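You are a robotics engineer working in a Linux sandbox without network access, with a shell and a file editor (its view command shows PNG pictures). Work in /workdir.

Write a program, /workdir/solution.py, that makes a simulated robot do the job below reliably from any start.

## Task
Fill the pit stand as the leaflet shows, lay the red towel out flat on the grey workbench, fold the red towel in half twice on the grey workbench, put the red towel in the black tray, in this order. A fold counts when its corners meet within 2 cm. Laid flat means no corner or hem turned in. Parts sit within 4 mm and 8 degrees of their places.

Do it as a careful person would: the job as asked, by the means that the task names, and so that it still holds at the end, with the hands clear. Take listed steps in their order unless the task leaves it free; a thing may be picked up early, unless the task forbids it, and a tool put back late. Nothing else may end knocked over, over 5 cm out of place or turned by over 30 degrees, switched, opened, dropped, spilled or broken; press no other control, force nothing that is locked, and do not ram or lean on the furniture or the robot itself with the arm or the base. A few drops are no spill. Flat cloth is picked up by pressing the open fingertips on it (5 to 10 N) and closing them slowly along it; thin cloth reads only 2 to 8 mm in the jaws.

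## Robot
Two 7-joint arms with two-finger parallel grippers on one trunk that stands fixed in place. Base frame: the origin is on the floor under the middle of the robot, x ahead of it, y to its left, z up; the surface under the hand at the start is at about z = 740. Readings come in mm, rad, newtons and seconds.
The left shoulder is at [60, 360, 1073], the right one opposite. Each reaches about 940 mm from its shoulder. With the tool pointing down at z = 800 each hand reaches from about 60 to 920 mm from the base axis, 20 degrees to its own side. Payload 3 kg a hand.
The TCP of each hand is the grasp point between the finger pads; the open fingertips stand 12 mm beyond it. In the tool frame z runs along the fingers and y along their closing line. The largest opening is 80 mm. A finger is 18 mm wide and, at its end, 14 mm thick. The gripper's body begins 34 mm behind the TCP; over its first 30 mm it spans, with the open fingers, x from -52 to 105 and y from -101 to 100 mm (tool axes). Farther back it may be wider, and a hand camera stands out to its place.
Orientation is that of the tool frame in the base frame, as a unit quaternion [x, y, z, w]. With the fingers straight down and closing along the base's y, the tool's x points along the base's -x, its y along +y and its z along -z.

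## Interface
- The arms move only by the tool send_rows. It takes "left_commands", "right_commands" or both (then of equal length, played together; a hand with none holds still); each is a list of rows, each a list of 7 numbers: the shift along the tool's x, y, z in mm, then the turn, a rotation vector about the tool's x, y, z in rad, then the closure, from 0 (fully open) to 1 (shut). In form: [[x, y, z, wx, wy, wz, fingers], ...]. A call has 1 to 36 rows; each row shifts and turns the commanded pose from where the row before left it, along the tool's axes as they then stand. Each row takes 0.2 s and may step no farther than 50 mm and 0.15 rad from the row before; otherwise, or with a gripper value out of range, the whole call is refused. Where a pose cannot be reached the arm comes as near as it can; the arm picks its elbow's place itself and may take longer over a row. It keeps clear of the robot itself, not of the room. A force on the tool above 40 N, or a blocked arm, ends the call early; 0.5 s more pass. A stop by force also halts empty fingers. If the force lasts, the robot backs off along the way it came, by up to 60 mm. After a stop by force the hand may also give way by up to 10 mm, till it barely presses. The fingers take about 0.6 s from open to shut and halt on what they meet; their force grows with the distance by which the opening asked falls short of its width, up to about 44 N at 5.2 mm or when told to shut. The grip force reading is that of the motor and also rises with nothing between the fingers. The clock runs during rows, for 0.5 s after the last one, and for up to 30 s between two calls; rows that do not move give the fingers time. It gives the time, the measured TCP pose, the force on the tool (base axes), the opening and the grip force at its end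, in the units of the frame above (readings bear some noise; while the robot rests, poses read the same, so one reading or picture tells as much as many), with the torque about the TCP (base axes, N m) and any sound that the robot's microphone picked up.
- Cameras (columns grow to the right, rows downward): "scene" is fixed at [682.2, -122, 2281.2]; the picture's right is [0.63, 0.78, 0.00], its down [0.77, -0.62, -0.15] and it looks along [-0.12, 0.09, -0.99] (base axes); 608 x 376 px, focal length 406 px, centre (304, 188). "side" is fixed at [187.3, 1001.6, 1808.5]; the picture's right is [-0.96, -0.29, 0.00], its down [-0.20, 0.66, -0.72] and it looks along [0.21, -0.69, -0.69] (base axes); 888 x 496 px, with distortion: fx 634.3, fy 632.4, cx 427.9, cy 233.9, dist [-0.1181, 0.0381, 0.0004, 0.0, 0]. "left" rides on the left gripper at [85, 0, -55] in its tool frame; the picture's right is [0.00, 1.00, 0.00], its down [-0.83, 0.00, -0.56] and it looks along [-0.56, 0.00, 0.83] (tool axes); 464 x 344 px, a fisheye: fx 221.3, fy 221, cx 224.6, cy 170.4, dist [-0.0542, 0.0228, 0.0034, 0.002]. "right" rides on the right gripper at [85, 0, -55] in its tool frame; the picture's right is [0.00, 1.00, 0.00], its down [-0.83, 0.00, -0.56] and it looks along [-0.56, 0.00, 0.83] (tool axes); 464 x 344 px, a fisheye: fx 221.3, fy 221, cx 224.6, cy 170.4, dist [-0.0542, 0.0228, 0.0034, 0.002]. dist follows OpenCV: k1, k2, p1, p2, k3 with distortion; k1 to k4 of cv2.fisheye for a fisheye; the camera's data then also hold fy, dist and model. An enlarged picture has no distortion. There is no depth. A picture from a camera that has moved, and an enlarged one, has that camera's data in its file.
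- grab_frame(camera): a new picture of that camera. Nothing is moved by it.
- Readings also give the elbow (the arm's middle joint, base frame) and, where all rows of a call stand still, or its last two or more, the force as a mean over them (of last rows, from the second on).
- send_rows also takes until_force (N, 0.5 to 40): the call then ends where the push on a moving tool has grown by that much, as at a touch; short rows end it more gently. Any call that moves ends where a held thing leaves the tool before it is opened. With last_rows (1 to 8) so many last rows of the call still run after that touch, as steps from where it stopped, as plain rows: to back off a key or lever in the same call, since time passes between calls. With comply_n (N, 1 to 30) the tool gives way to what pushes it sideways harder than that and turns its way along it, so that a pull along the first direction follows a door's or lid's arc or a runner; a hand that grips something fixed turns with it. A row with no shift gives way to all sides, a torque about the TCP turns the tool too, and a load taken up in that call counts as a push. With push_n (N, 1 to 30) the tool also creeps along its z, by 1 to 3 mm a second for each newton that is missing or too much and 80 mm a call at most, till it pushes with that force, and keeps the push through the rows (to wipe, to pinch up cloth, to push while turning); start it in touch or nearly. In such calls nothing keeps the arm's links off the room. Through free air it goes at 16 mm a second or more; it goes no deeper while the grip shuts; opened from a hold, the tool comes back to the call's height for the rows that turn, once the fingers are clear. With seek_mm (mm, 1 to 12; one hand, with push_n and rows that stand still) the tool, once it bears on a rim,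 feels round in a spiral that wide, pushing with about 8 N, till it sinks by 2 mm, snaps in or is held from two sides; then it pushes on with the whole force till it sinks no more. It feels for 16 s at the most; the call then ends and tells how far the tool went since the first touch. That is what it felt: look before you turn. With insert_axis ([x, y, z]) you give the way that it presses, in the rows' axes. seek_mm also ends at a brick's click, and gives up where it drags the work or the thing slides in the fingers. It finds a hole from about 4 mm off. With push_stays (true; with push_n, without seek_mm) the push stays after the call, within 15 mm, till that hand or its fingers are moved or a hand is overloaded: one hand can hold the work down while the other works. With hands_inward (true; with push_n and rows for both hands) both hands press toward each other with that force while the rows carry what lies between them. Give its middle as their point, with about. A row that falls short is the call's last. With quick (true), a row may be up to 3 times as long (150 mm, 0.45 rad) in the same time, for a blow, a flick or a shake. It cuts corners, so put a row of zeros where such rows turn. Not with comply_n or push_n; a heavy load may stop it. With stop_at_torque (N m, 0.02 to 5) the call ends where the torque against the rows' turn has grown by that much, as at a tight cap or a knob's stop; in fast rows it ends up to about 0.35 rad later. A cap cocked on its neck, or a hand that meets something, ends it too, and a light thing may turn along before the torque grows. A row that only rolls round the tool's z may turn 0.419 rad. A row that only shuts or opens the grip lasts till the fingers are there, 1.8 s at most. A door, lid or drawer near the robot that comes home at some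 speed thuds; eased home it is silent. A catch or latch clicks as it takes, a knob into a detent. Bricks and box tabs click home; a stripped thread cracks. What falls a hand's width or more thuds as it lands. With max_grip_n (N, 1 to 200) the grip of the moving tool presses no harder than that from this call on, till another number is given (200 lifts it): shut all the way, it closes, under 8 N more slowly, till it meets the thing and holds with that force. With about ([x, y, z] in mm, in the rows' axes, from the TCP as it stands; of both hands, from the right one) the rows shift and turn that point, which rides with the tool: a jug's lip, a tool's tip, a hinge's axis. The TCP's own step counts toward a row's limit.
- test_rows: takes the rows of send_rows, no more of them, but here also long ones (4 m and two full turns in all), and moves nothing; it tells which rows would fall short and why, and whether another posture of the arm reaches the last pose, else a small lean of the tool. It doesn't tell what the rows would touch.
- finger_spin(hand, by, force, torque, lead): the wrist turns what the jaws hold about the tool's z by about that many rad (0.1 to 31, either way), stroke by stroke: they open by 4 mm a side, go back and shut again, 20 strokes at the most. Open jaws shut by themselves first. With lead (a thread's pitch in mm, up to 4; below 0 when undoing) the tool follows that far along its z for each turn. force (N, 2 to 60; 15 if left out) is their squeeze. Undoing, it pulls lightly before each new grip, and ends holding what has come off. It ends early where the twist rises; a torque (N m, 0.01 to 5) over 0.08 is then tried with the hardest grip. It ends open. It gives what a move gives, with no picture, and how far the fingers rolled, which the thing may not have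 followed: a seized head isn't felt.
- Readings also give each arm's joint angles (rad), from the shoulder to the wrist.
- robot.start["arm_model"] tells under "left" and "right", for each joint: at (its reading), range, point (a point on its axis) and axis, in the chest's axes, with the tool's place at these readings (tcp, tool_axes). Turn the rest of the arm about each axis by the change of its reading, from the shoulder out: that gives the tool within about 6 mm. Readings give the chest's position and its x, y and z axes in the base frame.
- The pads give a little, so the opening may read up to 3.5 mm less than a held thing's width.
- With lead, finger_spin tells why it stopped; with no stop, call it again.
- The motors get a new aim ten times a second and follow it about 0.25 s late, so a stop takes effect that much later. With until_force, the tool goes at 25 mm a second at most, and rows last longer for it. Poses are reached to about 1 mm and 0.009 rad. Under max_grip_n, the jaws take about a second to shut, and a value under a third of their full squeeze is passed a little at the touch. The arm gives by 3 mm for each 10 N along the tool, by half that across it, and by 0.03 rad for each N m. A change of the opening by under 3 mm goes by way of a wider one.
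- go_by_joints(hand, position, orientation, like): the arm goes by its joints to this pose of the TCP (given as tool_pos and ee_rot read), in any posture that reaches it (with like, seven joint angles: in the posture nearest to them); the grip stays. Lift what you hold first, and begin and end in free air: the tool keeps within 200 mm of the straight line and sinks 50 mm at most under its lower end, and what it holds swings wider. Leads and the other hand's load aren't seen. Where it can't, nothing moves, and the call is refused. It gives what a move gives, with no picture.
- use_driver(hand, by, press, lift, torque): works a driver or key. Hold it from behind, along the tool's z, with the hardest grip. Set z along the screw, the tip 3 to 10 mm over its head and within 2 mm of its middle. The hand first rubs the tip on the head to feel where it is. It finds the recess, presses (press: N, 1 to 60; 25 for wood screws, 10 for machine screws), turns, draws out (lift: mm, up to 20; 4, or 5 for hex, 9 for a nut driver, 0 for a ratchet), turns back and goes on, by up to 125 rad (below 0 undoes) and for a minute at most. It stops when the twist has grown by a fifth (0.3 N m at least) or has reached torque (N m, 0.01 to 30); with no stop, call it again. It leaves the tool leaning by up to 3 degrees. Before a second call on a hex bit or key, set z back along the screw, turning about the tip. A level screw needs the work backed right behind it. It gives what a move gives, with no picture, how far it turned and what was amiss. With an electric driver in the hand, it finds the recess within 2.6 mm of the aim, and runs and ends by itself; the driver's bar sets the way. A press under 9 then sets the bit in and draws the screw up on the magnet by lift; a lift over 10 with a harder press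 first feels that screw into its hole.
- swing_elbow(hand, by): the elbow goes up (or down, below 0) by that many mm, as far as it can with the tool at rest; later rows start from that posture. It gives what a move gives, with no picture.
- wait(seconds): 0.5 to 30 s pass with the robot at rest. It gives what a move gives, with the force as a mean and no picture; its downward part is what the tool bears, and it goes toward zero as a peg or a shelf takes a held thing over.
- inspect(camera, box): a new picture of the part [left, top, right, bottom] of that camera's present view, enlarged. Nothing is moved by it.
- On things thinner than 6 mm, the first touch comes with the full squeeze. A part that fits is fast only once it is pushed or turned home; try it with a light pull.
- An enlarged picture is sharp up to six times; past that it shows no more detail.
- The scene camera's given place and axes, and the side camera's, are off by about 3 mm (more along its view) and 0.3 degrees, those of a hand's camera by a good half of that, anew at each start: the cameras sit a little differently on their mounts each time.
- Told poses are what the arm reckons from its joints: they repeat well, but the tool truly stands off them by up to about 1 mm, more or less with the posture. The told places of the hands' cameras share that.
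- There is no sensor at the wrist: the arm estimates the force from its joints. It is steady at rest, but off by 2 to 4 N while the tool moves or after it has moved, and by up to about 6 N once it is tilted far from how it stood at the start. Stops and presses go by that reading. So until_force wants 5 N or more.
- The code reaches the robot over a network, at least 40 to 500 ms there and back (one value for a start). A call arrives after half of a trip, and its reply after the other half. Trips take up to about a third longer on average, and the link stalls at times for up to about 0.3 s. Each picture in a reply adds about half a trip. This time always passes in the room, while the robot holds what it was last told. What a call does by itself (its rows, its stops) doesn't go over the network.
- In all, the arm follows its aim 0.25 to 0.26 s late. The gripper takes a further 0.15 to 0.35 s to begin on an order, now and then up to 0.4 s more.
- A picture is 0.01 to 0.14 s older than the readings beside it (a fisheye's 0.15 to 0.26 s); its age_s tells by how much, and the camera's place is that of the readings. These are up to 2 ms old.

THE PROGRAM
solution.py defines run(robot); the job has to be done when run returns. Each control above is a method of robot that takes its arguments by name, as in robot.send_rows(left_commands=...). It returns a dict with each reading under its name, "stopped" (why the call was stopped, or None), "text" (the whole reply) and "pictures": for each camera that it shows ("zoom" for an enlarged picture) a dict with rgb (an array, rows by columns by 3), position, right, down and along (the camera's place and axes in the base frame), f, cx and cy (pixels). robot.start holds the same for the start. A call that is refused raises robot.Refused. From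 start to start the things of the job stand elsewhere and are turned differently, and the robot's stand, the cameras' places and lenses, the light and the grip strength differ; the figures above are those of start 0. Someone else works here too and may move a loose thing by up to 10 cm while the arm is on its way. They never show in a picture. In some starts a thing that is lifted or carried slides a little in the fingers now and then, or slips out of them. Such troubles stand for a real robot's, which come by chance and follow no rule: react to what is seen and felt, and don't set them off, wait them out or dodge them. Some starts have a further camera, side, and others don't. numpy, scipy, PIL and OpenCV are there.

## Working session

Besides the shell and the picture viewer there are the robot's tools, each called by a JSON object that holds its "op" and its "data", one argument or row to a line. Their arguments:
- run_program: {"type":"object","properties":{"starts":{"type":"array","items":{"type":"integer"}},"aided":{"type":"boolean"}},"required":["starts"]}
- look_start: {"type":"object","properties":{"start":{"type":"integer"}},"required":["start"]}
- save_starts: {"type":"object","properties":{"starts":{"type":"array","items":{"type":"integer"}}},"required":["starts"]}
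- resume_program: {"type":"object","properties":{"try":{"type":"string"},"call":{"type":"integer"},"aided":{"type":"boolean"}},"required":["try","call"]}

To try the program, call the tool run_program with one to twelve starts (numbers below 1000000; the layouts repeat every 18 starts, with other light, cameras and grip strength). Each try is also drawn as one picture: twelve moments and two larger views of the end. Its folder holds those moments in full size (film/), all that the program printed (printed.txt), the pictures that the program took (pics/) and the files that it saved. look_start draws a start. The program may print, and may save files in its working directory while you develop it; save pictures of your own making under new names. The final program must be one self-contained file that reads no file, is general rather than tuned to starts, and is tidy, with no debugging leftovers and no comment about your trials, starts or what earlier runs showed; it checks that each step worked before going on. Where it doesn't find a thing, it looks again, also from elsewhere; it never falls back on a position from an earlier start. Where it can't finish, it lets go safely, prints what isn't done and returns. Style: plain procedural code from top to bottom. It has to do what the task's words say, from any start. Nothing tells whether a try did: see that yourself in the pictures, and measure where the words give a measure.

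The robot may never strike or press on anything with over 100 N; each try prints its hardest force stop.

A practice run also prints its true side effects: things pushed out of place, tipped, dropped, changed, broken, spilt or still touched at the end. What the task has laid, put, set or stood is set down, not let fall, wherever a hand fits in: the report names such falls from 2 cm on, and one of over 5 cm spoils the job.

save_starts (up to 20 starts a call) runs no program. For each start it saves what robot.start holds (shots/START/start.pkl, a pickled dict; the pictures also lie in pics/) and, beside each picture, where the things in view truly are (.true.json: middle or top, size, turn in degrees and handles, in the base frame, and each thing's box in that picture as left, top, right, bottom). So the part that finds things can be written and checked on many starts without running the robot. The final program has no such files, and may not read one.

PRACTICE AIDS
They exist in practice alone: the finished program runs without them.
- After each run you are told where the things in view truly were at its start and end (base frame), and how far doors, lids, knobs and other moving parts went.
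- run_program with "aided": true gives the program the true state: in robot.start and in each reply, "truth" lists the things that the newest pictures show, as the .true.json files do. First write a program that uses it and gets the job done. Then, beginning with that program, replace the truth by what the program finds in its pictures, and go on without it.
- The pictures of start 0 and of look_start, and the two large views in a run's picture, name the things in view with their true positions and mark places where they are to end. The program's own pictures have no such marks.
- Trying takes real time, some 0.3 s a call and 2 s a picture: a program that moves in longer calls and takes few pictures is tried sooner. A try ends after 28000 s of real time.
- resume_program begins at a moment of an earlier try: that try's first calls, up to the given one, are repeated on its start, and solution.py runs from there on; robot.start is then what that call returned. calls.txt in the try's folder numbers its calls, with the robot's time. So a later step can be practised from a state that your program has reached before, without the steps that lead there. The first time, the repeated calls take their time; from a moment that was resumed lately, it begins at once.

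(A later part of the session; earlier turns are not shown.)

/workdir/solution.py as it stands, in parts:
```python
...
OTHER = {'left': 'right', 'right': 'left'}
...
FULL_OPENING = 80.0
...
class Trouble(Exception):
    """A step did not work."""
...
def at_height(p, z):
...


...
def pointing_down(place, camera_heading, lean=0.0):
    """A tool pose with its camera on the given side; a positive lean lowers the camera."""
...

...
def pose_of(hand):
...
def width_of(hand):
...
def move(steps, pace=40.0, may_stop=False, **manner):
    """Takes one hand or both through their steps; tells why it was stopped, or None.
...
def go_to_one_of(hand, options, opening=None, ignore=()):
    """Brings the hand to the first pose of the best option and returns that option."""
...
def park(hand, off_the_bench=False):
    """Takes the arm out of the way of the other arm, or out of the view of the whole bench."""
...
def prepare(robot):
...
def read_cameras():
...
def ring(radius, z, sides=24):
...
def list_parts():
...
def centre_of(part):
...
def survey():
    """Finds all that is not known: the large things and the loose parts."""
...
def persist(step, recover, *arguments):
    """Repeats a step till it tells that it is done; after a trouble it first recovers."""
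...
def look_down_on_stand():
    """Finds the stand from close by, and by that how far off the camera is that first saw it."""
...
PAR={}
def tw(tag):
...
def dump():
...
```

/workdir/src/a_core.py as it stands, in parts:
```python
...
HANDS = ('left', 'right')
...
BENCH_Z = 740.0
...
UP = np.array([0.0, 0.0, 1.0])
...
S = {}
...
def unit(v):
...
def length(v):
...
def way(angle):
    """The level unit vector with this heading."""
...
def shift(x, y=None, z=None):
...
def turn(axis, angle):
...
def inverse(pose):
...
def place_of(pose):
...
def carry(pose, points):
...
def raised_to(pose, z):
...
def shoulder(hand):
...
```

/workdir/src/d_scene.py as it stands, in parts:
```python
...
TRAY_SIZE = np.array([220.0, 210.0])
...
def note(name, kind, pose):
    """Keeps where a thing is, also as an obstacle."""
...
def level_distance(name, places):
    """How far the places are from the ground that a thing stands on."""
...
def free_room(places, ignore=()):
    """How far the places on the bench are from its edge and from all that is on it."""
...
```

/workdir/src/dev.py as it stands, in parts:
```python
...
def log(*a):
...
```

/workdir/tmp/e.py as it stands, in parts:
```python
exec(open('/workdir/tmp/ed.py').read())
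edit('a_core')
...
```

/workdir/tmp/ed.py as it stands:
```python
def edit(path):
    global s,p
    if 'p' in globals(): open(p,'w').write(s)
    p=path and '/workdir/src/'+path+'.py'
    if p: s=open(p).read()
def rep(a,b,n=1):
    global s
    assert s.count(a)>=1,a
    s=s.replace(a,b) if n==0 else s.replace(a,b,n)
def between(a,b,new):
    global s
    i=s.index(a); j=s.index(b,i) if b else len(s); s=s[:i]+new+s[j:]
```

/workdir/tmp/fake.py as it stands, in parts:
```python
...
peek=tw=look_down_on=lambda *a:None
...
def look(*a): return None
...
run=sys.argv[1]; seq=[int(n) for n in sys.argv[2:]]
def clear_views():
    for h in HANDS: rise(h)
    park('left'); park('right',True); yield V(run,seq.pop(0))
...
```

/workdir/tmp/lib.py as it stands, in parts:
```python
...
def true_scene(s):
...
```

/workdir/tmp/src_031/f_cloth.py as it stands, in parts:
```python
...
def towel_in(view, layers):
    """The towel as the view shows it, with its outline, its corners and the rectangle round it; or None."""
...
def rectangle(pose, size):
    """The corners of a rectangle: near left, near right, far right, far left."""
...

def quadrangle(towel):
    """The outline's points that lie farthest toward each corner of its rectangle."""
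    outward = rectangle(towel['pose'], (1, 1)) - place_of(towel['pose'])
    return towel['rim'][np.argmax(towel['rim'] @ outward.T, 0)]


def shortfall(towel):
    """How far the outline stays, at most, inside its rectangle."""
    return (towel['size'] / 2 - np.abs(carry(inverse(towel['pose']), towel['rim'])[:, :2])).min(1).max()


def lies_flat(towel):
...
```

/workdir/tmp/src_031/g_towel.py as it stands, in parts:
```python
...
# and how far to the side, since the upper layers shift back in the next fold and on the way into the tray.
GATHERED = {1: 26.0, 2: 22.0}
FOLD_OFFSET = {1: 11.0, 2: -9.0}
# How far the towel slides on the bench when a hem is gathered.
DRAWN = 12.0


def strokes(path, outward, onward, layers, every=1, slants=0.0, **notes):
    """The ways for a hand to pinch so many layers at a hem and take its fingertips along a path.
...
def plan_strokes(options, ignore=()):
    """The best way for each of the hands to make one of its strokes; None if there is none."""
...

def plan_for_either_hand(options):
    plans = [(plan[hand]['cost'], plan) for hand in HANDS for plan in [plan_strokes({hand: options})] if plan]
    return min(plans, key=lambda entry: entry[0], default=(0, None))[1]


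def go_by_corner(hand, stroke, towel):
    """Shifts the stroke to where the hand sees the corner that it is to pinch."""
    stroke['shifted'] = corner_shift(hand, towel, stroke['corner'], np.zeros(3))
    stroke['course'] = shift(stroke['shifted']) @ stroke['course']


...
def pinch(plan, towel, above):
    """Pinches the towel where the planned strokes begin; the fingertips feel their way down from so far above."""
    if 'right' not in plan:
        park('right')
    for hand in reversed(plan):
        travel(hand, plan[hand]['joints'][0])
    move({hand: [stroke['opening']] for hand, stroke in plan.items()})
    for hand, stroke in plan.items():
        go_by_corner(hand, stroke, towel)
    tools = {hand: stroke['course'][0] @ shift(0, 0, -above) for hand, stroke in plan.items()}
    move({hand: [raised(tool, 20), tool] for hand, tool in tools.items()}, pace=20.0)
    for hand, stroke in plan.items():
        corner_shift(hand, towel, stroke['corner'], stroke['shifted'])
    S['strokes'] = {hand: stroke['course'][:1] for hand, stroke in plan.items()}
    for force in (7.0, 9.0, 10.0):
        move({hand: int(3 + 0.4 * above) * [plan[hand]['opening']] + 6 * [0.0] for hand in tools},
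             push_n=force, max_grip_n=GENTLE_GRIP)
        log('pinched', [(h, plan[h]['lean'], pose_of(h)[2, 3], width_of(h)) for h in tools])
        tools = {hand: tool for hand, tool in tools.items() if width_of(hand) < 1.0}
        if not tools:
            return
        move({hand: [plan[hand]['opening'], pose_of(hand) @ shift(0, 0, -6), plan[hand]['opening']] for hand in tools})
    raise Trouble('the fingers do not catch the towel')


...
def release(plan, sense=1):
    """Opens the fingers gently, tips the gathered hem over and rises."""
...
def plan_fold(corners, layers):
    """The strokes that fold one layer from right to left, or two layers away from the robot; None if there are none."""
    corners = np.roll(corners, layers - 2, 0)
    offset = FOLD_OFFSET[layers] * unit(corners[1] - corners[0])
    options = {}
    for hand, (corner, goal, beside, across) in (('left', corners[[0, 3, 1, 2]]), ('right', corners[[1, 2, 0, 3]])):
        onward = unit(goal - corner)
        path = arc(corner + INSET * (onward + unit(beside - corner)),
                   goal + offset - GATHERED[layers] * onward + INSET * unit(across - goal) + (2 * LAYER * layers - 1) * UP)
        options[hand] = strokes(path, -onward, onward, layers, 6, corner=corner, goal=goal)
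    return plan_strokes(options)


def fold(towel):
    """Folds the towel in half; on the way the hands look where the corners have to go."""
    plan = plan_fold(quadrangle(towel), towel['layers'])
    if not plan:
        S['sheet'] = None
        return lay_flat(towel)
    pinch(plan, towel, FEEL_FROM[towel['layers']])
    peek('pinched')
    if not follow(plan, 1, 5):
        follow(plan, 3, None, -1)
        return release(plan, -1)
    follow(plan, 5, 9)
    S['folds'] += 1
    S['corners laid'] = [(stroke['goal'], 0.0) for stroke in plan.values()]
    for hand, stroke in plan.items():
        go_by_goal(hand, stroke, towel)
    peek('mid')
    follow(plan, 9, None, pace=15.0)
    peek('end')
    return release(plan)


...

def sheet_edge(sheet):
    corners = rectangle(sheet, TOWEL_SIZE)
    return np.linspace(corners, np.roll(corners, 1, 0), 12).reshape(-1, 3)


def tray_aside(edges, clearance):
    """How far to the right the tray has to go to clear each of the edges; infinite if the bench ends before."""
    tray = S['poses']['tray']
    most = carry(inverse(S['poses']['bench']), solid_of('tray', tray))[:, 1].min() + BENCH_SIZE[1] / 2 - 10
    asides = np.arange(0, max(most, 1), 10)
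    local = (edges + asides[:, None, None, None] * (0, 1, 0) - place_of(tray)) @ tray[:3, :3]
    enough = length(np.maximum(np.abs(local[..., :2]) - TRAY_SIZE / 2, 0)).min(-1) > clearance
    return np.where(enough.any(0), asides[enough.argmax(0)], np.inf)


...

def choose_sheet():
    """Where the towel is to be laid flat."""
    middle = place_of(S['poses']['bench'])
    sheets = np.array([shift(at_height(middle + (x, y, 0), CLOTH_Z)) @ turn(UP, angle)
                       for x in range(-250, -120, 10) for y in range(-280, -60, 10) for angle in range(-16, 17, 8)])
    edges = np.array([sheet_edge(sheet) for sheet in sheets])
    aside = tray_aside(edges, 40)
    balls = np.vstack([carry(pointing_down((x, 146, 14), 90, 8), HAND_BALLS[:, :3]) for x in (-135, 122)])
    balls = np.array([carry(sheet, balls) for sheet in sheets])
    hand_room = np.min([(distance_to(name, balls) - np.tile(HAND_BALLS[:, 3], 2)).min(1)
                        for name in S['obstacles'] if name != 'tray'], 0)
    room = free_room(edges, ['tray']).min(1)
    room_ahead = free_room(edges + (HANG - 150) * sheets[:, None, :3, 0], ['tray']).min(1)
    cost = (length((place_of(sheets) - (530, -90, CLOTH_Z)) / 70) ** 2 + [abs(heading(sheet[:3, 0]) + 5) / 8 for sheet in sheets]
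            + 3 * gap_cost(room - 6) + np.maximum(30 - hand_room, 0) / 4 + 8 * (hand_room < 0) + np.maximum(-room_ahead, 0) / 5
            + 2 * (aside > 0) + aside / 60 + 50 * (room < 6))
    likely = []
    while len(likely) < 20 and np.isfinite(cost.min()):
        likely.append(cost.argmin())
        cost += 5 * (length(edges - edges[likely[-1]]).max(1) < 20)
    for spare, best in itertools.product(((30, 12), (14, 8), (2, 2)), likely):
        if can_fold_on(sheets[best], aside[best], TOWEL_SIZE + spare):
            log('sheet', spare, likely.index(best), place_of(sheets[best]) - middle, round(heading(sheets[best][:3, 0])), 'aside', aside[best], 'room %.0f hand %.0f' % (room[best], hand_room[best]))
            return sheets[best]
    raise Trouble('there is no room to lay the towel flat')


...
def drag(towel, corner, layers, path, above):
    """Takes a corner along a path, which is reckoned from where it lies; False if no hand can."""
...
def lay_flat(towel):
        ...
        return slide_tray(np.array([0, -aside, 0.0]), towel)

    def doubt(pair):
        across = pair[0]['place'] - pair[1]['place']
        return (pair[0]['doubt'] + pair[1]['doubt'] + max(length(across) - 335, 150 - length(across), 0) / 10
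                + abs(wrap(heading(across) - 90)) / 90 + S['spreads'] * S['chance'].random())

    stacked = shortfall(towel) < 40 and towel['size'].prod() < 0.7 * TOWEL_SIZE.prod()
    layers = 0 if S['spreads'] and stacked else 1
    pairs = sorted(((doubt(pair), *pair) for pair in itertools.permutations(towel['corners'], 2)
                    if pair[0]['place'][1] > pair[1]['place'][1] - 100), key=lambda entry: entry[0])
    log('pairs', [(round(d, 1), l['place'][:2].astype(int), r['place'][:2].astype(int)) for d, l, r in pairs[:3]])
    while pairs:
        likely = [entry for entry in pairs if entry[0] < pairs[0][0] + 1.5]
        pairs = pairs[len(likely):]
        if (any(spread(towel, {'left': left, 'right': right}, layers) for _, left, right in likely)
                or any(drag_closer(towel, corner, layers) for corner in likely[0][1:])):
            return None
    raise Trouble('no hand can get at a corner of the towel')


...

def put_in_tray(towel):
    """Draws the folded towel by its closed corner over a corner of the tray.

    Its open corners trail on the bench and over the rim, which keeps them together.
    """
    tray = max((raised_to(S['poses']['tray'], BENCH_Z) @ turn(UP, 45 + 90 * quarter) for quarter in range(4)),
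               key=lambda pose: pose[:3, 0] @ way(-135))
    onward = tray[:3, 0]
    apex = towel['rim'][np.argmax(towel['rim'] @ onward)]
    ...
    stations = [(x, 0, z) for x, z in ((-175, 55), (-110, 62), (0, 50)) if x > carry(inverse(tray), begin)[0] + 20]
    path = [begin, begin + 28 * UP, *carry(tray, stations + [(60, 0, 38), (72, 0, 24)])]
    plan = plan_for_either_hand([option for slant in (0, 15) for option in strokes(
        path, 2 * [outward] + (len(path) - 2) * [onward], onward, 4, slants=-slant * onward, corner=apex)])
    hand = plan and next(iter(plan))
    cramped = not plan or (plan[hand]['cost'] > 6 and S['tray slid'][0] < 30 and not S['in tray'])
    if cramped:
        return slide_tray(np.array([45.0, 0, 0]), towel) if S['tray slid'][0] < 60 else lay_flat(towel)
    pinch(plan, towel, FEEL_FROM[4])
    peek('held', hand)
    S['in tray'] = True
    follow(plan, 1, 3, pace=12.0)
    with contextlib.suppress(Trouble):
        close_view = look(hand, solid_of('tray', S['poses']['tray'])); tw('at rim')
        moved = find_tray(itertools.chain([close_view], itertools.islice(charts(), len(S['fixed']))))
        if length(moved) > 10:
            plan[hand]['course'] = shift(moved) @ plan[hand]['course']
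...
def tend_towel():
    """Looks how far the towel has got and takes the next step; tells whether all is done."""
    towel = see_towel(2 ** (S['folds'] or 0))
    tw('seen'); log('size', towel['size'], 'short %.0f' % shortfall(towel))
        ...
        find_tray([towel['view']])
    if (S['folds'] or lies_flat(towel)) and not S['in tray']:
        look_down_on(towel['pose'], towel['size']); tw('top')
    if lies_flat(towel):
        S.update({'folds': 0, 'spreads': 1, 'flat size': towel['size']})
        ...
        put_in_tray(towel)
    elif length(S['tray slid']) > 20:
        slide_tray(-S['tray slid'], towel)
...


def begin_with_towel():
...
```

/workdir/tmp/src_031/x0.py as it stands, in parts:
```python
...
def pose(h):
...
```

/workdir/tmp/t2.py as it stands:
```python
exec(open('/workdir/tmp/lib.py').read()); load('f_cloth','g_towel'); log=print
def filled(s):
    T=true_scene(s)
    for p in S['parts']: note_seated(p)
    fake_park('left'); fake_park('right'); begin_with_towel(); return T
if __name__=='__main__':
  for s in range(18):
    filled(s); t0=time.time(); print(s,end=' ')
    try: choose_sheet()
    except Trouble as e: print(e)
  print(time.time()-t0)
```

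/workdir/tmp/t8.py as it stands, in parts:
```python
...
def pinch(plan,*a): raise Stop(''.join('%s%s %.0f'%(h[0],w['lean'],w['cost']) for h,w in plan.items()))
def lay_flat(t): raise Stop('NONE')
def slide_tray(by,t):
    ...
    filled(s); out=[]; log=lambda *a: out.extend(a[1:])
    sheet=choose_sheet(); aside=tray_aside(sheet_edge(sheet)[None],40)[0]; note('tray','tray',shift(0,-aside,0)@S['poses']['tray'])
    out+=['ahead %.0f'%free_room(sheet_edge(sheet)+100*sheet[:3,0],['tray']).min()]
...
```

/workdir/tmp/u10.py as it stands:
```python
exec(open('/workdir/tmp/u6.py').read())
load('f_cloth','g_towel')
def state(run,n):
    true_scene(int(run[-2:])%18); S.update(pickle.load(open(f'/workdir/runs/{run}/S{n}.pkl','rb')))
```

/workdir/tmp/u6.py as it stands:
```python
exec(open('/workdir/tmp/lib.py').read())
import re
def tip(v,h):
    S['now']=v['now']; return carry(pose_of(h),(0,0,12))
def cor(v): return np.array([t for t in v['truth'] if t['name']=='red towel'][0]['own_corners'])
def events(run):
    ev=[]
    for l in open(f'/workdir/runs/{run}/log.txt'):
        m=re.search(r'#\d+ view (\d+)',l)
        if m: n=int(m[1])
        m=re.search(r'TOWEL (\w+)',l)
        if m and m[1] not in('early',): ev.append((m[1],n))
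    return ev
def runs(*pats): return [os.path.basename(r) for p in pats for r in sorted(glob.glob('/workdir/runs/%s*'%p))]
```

```bash
cd /workdir; export OMP_NUM_THREADS=1; cat > tmp/e1.py <<'E'
exec(open('/workdir/tmp/ed.py').read()); edit('g_towel')
rep("GATHERED = {1: 26.0, 2: 22.0}\nFOLD_OFFSET = {1: 11.0, 2: -9.0}","GATHERED = {1: 39.0, 2: 26.0}\nFOLD_OFFSET = {1: {'left': 13.0, 'right': 9.0}, 2: {'left': -7.0, 'right': -7.0}}")
rep("""    offset = FOLD_OFFSET[layers] * unit(corners[1] - corners[0])
    options = {}
""","    options = {}\n")
rep("""        onward = unit(goal - corner)
        path = arc""","""        onward, offset = unit(goal - corner), FOLD_OFFSET[layers][hand] * unit(corners[1] - corners[0])
        path = arc""")
between("def put_in_tray(towel):","    pinch(plan, towel, FEEL_FROM[4])",'''def plan_transfer(towel, slide):
    """The stroke that draws the folded towel by its closed corner over a corner of the tray, once that is slid so; or None.

    The open corners trail on the bench and over the rim, which keeps them together.
    """
    tray = shift(slide) @ raised_to(S['poses']['tray'], BENCH_Z)
    tray = max((tray @ turn(UP, 45 + 90 * quarter) for quarter in range(4)), key=lambda pose: pose[:3, 0] @ way(-135))
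    onward = tray[:3, 0]
    apex = towel['rim'][np.argmax(towel['rim'] @ onward)]
    outward = unit(apex - towel['rim'].mean(0))
    begin = apex - 22 * outward + 6 * UP
    stations = [(x, 0, z) for x, z in ((-175, 55), (-110, 62), (0, 50)) if x > carry(inverse(tray), begin)[0] + 20]
    path = [begin, begin + 28 * UP, *carry(tray, stations + [(56, 0, 38), (68, 0, 24)])]
    cramped = max(410 - length((path[-1] - shoulder('right'))[:2]), 0) / 12
    slides = 2 * (length(slide) > 0) + 1.5 * (length(S['tray slid'] + slide) > TRAY_PLAY)
    with tray_moved(slide):
        return plan_for_either_hand([dict(option, cost=option['cost'] + cramped + slides) for slant in (0, 15) for option in strokes(
            path, 2 * [outward] + (len(path) - 2) * [onward], onward, 4, slants=-slant * onward, corner=apex, slide=slide)])


def tray_has_room(towel, slide):
    with tray_moved(slide):
        return (level_distance('tray', towel['rim']).min() > 55
                and free_room(edge_of(S['poses']['tray'], TRAY_SIZE), ['tray']).min() > 8)


def put_in_tray(towel):
    """Draws the folded towel into the tray, or first slides the tray to where the arm has room for that."""
    slides = [np.array([x, y, 0]) - S['tray slid'] for x in (0, 50, 100) for y in (0, -50, -100) if not S['in tray']]
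    plan = cheapest(plan_transfer(towel, slide) for slide in [np.zeros(3)] + [s for s in slides if tray_has_room(towel, s)])
    if not plan:
        return lay_flat(towel)
    hand, = plan
    log('transfer', hand, plan[hand]['lean'], plan[hand]['cost'], plan[hand]['slide'])
    if plan[hand]['slide'].any():
        return slide_tray(plan[hand]['slide'], towel)
''')
between("def plan_for_either_hand(options):","def go_by_corner",'''def cheapest(plans):
    return min(filter(None, plans), key=lambda plan: sum(stroke['cost'] for stroke in plan.values()), default=None)


def plan_for_either_hand(options):
    return cheapest(plan_strokes({hand: options}) for hand in HANDS)


''')
between("def sheet_edge(sheet):","def tray_aside",'''def edge_of(pose, size=TOWEL_SIZE):
    corners = rectangle(pose, size)
    return np.linspace(corners, np.roll(corners, 1, 0), 12).reshape(-1, 3)


@contextlib.contextmanager
def tray_moved(by):
    """Lets the planner suppose for a while that the tray has been slid."""
    tray = S['poses']['tray']
    note('tray', 'tray', shift(by) @ tray)
    yield
    note('tray', 'tray', tray)


''')
rep("sheet_edge(","edge_of(",0)
between("""    tray = S['poses']['tray']
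    note('tray', 'tray', shift(0, -aside, 0) @ tray)
    able""","def choose_sheet",'''    with tray_moved((0, -aside, 0)):
        return (plan_fold(rectangle(sheet @ shift(6, size[1] / 2 - 74, 0), (size[0], 148)), 2)
                and plan_fold(rectangle(sheet @ shift(6, 0, 0), size), 1))


''')
rep("DRAWN = 12.0\n","DRAWN = 12.0\n# How far off its place the tray may be left.\nTRAY_PLAY = 20.0\n")
rep("length(S['tray slid']) > 20","length(S['tray slid']) > TRAY_PLAY")
edit('f_cloth')
between("def quadrangle(towel):","def shortfall",'''def quadrangle(towel):
    """The towel's four corners, each as far out as the outermost layers reach near it."""
    rim, corners = carry(inverse(towel['pose']), towel['rim']), []
    for outward in rectangle(np.eye(4), (2, 2)):
        near = rim[length(rim - rim[np.argmax(rim @ outward)]) < 25]
        corners.append(outward * (outward * near).max(0))
    return carry(towel['pose'], corners)


''')
edit(None)
E
python3 tmp/e1.py; cat > tmp/v2.py <<'E'
exec(open('/workdir/tmp/u10.py').read())
def oldq(towel):
    outward = rectangle(towel['pose'], (1, 1)) - place_of(towel['pose'])
    return towel['rim'][np.argmax(towel['rim'] @ outward.T, 0)]
for run in runs('029','031'):
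    true_scene(int(run[-2:])%18); begin_with_towel()
    ev=[e for e in events(run) if e[0]!='top']
    for i,(t,n) in enumerate(ev):
        if t=='pinched':
            a=V(run,ev[i-1][1]); L=1 if length(cor(a)[:,None]-cor(a)).sum()>4000 else 2
            T=towel_in(a,L); print(run[:3],run[-2:],L,(quadrangle(T)-oldq(T))[:,:2].round().astype(int).tolist())
E
timeout 300 python3 tmp/v2.py | sort -k3,3 -s
sed -i "s/sheet_edge/edge_of/g; s/note('tray','tray',shift(0,-aside,0)@S\['poses'\]\['tray'\])/note('tray','tray',shift(0,-aside,0)@S['poses']['tray']); S['tray slid']=np.array([0,-aside,0])/" tmp/t8.py; (timeout 500 python3 -u tmp/t8.py 'range(0,9)' > tmp/o1 2>&1 &  timeout 500 python3 -u tmp/t8.py 'range(9,18)' > tmp/o2 2>&1; wait); cat tmp/o1 tmp/o2 | sed 's/room.*ahead//' | cut -c1-230
```

```text
029 50 1 [[-3, 3], [-2, -1], [2, -2], [1, 2]]
029 54 1 [[-4, 4], [-2, 0], [2, -3], [2, 3]]
029 55 1 [[-2, 2], [-2, -3], [2, -1], [3, 2]]
029 60 1 [[-7, 6], [-2, -2], [1, -2], [1, 1]]
029 61 1 [[-3, 2], [-2, -2], [3, -2], [2, 1]]
029 62 1 [[-1, 1], [-1, -3], [2, -2], [2, 3]]
029 63 1 [[-1, 2], [-3, -3], [1, -3], [1, 1]]
029 64 1 [[-3, 2], [-1, -1], [3, -2], [3, 3]]
029 67 1 [[-2, 2], [-2, -3], [2, -3], [2, 2]]
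031 73 1 [[-3, 1], [-1, -1], [2, -2], [1, 2]]
031 74 1 [[-2, 2], [-1, -2], [3, -2], [2, 1]]
031 75 1 [[-2, 3], [-3, -2], [1, -2], [2, 1]]
031 81 1 [[-5, 2], [-2, -2], [2, -2], [2, 1]]
031 82 1 [[-2, 4], [-2, -1], [3, -3], [3, 3]]
031 82 1 [[-3, 2], [-1, -4], [2, -1], [3, 2]]
031 84 1 [[-2, 6], [-1, -1], [2, -1], [2, 1]]
031 88 1 [[-1, 2], [-1, -2], [3, -2], [3, 1]]
031 89 1 [[-10, 3], [-1, -1], [3, -1], [1, 1]]
031 89 1 [[-2, 2], [-1, -3], [2, -2], [3, 2]]
029 50 2 [[-2, 2], [-3, -2], [4, -2], [2, 5]]
029 54 2 [[-2, 4], [-1, -1], [3, -3], [1, 10]]
029 55 2 [[-2, 1], [-3, -4], [4, -2], [1, 9]]
029 60 2 [[-6, 5], [-2, -1], [5, -2], [5, 5]]
029 61 2 [[-2, 2], [-1, -1], [3, -1], [5, 2]]
029 62 2 [[-1, 3], [-2, -2], [3, -2], [1, 5]]
029 63 2 [[-2, 2], [-2, -2], [4, -1], [3, 2]]
029 64 2 [[-3, 3], [-3, -2], [5, -1], [3, 7]]
029 67 2 [[-1, 1], [-2, -3], [4, -2], [1, 7]]
031 73 2 [[-12, -1], [-3, -3], [3, -2], [5, 1]]
031 74 2 [[-5, 2], [-3, -1], [2, -2], [3, 1]]
031 75 2 [[0, 13], [-5, -3], [3, -3], [5, 5]]
031 81 2 [[-3, 14], [-4, -1], [2, -3], [5, 1]]
031 82 2 [[-2, 14], [-3, -4], [3, -4], [3, 3]]
031 82 2 [[-13, -1], [-3, -3], [3, -4], [0, 2]]
031 84 2 [[-8, 2], [-2, -2], [2, -2], [2, 2]]
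031 88 2 [[-10, 2], [-2, -2], [3, -2], [4, 1]]
031 89 2 [[-3, 12], [-3, -3], [3, -2], [1, 2]]
0 (30, 12) 0 [-190. -120.    5.] 0 aside 90.0  1 5 4 right (-90, 0) 5.468991512989172 [100. -10.   0.] SLIDE right (-90, 0) 3.4689915129891724 [0. 0. 0.] r(-90, 0) 3 [ 538. -452.] [720. -10.]
1 (30, 12) 0 [-220.  -70.    5.] 0 aside 10.0  28 4 4 right (-90, 0) 2.1803154314233106 [0. 0. 0.] r(-90, 0) 2 [ 493. -445.] [770. -60.]
2 (30, 12) 0 [-210.  -90.    5.] 0 aside 30.0  19 3 4 right (-90, 0) 5.401672572346755 [100. -20.   0.] SLIDE right (-90, 0) 3.4016725723467554 [0. 0. 0.] r(-90, 0) 3 [ 589. -383.] [770.  40.]
3 (30, 12) 0 [-200. -160.    5.] -8 aside 90.0  -0 7 7 right (-90, 0) 8.685487290912485 [100.  90.   0.] SLIDE right (-90, 0) 6.685487290912485 [0. 0. 0.] r(-90, 0) 7 [ 493. -282.] [670.  90.]
4 (30, 12) 0 [-190. -120.    5.] 0 aside 60.0  1 5 4 right (-90, 0) 5.53006803414077 [100.  10.   0.] SLIDE right (-90, 0) 3.530068034140771 [0. 0. 0.] r(-90, 0) 4 [ 535. -427.] [720. -10.]
5 (30, 12) 0 [-200. -130.    5.] 0 aside 150.0  -1 8 6 right (-90, 0) 6.340596183200667 [100.  50.   0.] SLIDE right (-90, 0) 4.340596183200666 [0. 0. 0.] r(-90, 0) 4 [ 497. -371.] [670.  40.]
6 (30, 12) 0 [-190.  -90.    5.] 0 aside 80.0  1 6 6 right (-90, 0) 8.95730929650349 [100. -20.   0.] SLIDE right (-90, 0) 6.957309296503491 [0. 0. 0.] r(-90, 0) 7 [ 482. -378.] [670.  40.]
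7 (30, 12) 0 [-190. -110.    5.] 0 aside 190.0  1 5 4 right (-90, 0) 5.624024734683481 [100.  90.   0.] SLIDE right (-90, 0) 3.6240247346834797 [0. 0. 0.] r(-90, 0) 4 [ 538. -349.] [720. -10.]
8 (30, 12) 0 [-210. -140.    5.] 0 aside 170.0  19 4 4 right (-90, 0) 5.367441615081975 [100.  70.   0.] SLIDE right (-90, 0) 3.367441615081975 [0. 0. 0.] r(-90, 0) 3 [ 615. -300.] [770.  90.]
9 (30, 12) 0 [-190. -140.    5.] 0 aside 150.0  1 8 6 right (-90, 0) 7.301574173218538 [100.  50.   0.] SLIDE right (-90, 0) 5.301574173218538 [0. 0. 0.] r(-90, 0) 5 [ 495. -367.] [670.  40.]
10 (30, 12) 0 [-180. -150.    5.] 8 aside 110.0  3 6 5 right (-90, 0) 7.464370290946176 [100. 110.   0.] SLIDE right (-90, 0) 5.464370290946176 [0. 0. 0.] r(-90, 0) 5 [ 494. -277.] [670.  90.]
11 (30, 12) 0 [-190.  -80.    5.] 0 aside 50.0  1 5 4 right (-90, 0) 5.479452650385727 [100. -50.   0.] SLIDE right (-90, 0) 3.4794526503857264 [0. 0. 0.] r(-90, 0) 3 [ 546. -460.] [720. -10.]
12 (30, 12) 0 [-210. -120.    5.] 0 aside 150.0  19 4 4 right (-90, 0) 4.078373922216433 [0. 0. 0.] r(-90, 0) 4 [ 500. -396.] [770.  40.]
13 (30, 12) 0 [-200. -110.    5.] 0 aside 40.0  1 10 7 right (-90, 0) 6.508037382872465 [100. -10.   0.] SLIDE right (-90, 0) 4.508037382872465 [0. 0. 0.] r(-90, 0) 5 [ 489. -439.] [670. -10.]
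14 (30, 12) 0 [-220. -140.    5.] 0 aside 80.0  5 8 7 right (-90, 0) 7.486329860423548 [100.  30.   0.] SLIDE right (-90, 0) 5.486329860423548 [0. 0. 0.] r(-90, 0) 5 [ 497. -334.] [670.  90.]
15 (2, 2) 5 [-180. -150.    5.] 8 aside 210.0  -16 10 7 right (-90, 0) 5.623581795389503 [100. 110.   0.] SLIDE right (-90, 0) 3.6235817953895033 [0. 0. 0.] r(-90, 0) 4 [ 513. -432.] [670. -60.]
16 (30, 12) 0 [-210.  -90.    5.] 0 aside 60.0  37 6 5 right (-90, 0) 5.491532151999071 [100. -40.   0.] SLIDE right (-90, 0) 3.491532151999072 [0. 0. 0.] r(-90, 0) 3 [ 536. -456.] [720. -10.]
17 (30, 12) 0 [-190. -110.    5.] 8 aside 130.0  4 10 6 right (-90, 0) 6.032865765125661 [100.  30.   0.] SLIDE right (-90, 0) 4.03286576512566 [0. 0. 0.] r(-90, 0) 4 [ 486. -467.] [670. -60.]
```

```bash
cd /workdir; export OMP_NUM_THREADS=1; cat > tmp/e1.py <<'E'
exec(open('/workdir/tmp/ed.py').read()); edit('g_towel')
rep("max(410 - length","max(385 - length"); rep("slides = 2 * (length(slide)","slides = 2.5 * (length(slide)")
rep("""    peek('end')
    return release(plan)
""","""    for hand, stroke in plan.items():
        look(hand, carry(shift(stroke['goal'] - 10 * stroke['onward']), ring(45, 0))); tw('goal_' + hand)
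        look(hand, carry(shift((stroke['goal'] + stroke['corner']) / 2 - 10 * stroke['onward']), ring(45, 5))); tw('crease_' + hand)
    peek('end')
    release(plan)
    for hand, stroke in plan.items():
        look(hand, carry(shift(stroke['goal'] - 10 * stroke['onward']), ring(60, 0))); tw('after_' + hand)
""")
between("    for force in (7.0, 9.0, 10.0):","    raise Trouble('the fingers do not catch",'''    for force, wider in ((7.0, 0), (9.0, 8), (10.0, 16)):
        move({hand: int(3 + 0.4 * above) * [plan[hand]['opening'] + wider] + 6 * [0.0] for hand in tools},
             push_n=force, max_grip_n=GENTLE_GRIP)
        log('pinched', [(h, plan[h]['lean'], pose_of(h)[2, 3], width_of(h)) for h in tools])
        tools = {hand: tool for hand, tool in tools.items() if width_of(hand) < 1.0}
        if not tools:
            return
        move({hand: [pose_of(hand) @ shift(0, 0, -8), plan[hand]['opening'] + wider + 8] for hand in tools})
''')
rep("""    layers = 0 if S['spreads'] and stacked else 1
""","""    layers = 0 if S['spreads'] and stacked else 1
    if PAR.get('one') and not layers and towel['size'].max() < 220:
        corner = max(towel['corners'], key=lambda corner: corner['place'] @ (1, 1, 0))
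        by = carry(S['sheet'], (-130, 130, 0)) - corner['place']; top = carry(S['sheet'], (190, -110, 0)) - corner['place']
        if drag(towel, corner, 0, [250 * UP, top + 400 * UP, by + 10 * UP], FEEL_FROM[0]):
            return None
""")
between("    if (S['folds'] or lies_flat(towel)) and not S['in tray']:","    if lies_flat(towel):",'''    if S['folds']:
        for k in (0, 3) if S['folds'] == 1 else (3,):
            with contextlib.suppress(Trouble):
                look_straight_down('right' if S['in tray'] else 'left', quadrangle(towel)[k]); tw('top_%d' % k)
    if S['folds'] == 2 and PAR.pop('redo', 0):
        lay_flat(towel)
        return False
''')
edit('f_cloth')
rep("outward * (outward * near).max(0))","outward * ((outward * near).max(0) - 2))")
rep("def clear_views():",'''def look_straight_down(hand, place):
    """A close view of the place, with the hand's camera right above it."""
    park(OTHER[hand])
    tools = [pointing_down(np.zeros(3), camera, lean) for camera in range(0, 360, 30) for lean in (-25, -15)]
    go_to_one_of(hand, [{'poses': [shift(at_height(place, BENCH_Z + 165) - place_of(tool @ S['mount'][hand])) @ tool], 'cost': 0}
                        for tool in tools], FULL_OPENING)
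    move({hand: [FULL_OPENING]})
    return look(hand, carry(shift(place), ring(70, 0)))


def clear_views():''')
edit(None)
E
python3 tmp/e1.py; cat > src/x2.py <<'E'
def run(robot):
    prepare(robot); read_cameras(); list_parts()
    pickle.dump(robot.start,open('start.pkl','wb'))
    PAR.update(cap=1400,redo=1,one=int(robot.start['pictures']['scene']['rgb'].sum())%3==0)
    try:
        survey(); look_down_on_stand()
        for p in S['parts'][:5]:
            if centre_of(p)[1]<S['poses']['bench'][1,3]+215: persist(seat_part,free_hands,p)
        begin_with_towel(); persist(tend_towel,set_towel_down); log('DONE')
    except Exception as e: log(traceback.format_exc()); print(repr(e))
E
./mk a_core b_cam c_fit d_scene e_stand f_cloth g_towel dev x2; cat tmp/fake.py | head -50; python3 -m pyflakes solution.py 2>&1 | head
```

```text
__name__='x'
exec(open('/workdir/tmp/t2.py').read())
peek=tw=look_down_on=lambda *a:None
def call(control,**a):
    if control=='go_by_joints': put_arm(a['hand'],a['like'])
    elif control=='send_rows':
        for h in HANDS:
            for r in a.get(h+'_commands',[]):
                assert length(r[:3])<=50 and length(r[3:6])<=.15,r
                g=pose_of(h)@nudge(r[:6]); q,ok=solve_joints(h,joints_of(h)[None],g[None],5); put_arm(h,q[0]); S['now'][h+'_width']=max(80*(1-r[6]),4)
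                if not ok[0] or (q<S['arms'][h]['low']-.06).any() or (q>S['arms'][h]['high']+.06).any(): print('LIMIT',h,q)
    else: raise Exception(control)
    return {'stopped':None}
corner_shift=lambda h,t,c,e:e
def look(*a): return None
def refine(*a,**k): return a[2],.8
look_at_tray=lambda h:np.zeros(3)
find_tray=lambda v:np.zeros(3)
run=sys.argv[1]; seq=[int(n) for n in sys.argv[2:]]
def clear_views():
    for h in HANDS: rise(h)
    park('left'); park('right',True); yield V(run,seq.pop(0))
filled(int(run.split('start')[1])%18)
while seq: print('--',seq[0]); print(tend_towel())
python3.13: No module named pyflakes
```

```bash
cd /workdir; export OMP_NUM_THREADS=1; sed -i 's/^peek=tw=/PAR=dict(redo=1,one=int(os.environ.get("ONE",0))); peek=tw=/' tmp/fake.py; python3 - <<'E'
exec(open('/workdir/tmp/u6.py').read())
print([n for t,n in events('031_start74') if t=='seen'])
E
ONE=1 timeout 200 python3 tmp/fake.py 031_start74 $(python3 -c "
exec(open('/workdir/tmp/u6.py').read())
a=[n for t,n in events('031_start74') if t=='seen']; print(*a[:-2],*a[-3:-2]*2)") 2>&1 | cut -c1-150 | tail -32
```

```text
[97, 100, 103, 106, 109, 114, 125, 136, 144, 149]
pinched [('right', (90, 0), np.float64(766.9321813421063), 4)]
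False
-- 109
size [321.99 301.29] short 60
pairs [(np.float64(0.5), array([487,  61]), array([791,  13])), (np.float64(0.7), array([791,  13]), array([487,  61])), (np.float64(2.2), array([487,
drag ['left'] [-78.83  13.62   3.  ]
pinched [('left', (90, 8), np.float64(766.7187388609407), 4)]
False
-- 114
size [300.8 319.2] short 6
pinched [('left', (90, -8), np.float64(766.7187388609391), 4), ('right', (-90, 0), np.float64(766.9321813421084), 4)]
False
-- 125
size [305.27 161.01] short 6
size [4.47 1.4 ] short 6
pinched [('left', (-90, 8), np.float64(766.5176769623304), 4), ('right', (90, 22), np.float64(765.1469110213764), 4)]
False
-- 136
size [157.02 162.66] short 12
drag ['right'] [-302.77  -33.81   10.  ]
pinched [('right', (90, 0), np.float64(778.9999999999709), 4)]
False
-- 136
size [159.39 166.93] short 12
drag ['right'] [-301.7   -38.71   10.  ]
pinched [('right', (90, 0), np.float64(778.9999999999711), 4)]
False
-- 136
size [159.39 166.93] short 12
drag ['right'] [-301.7   -38.71   10.  ]
pinched [('right', (90, 0), np.float64(778.9999999999711), 4)]
False
```

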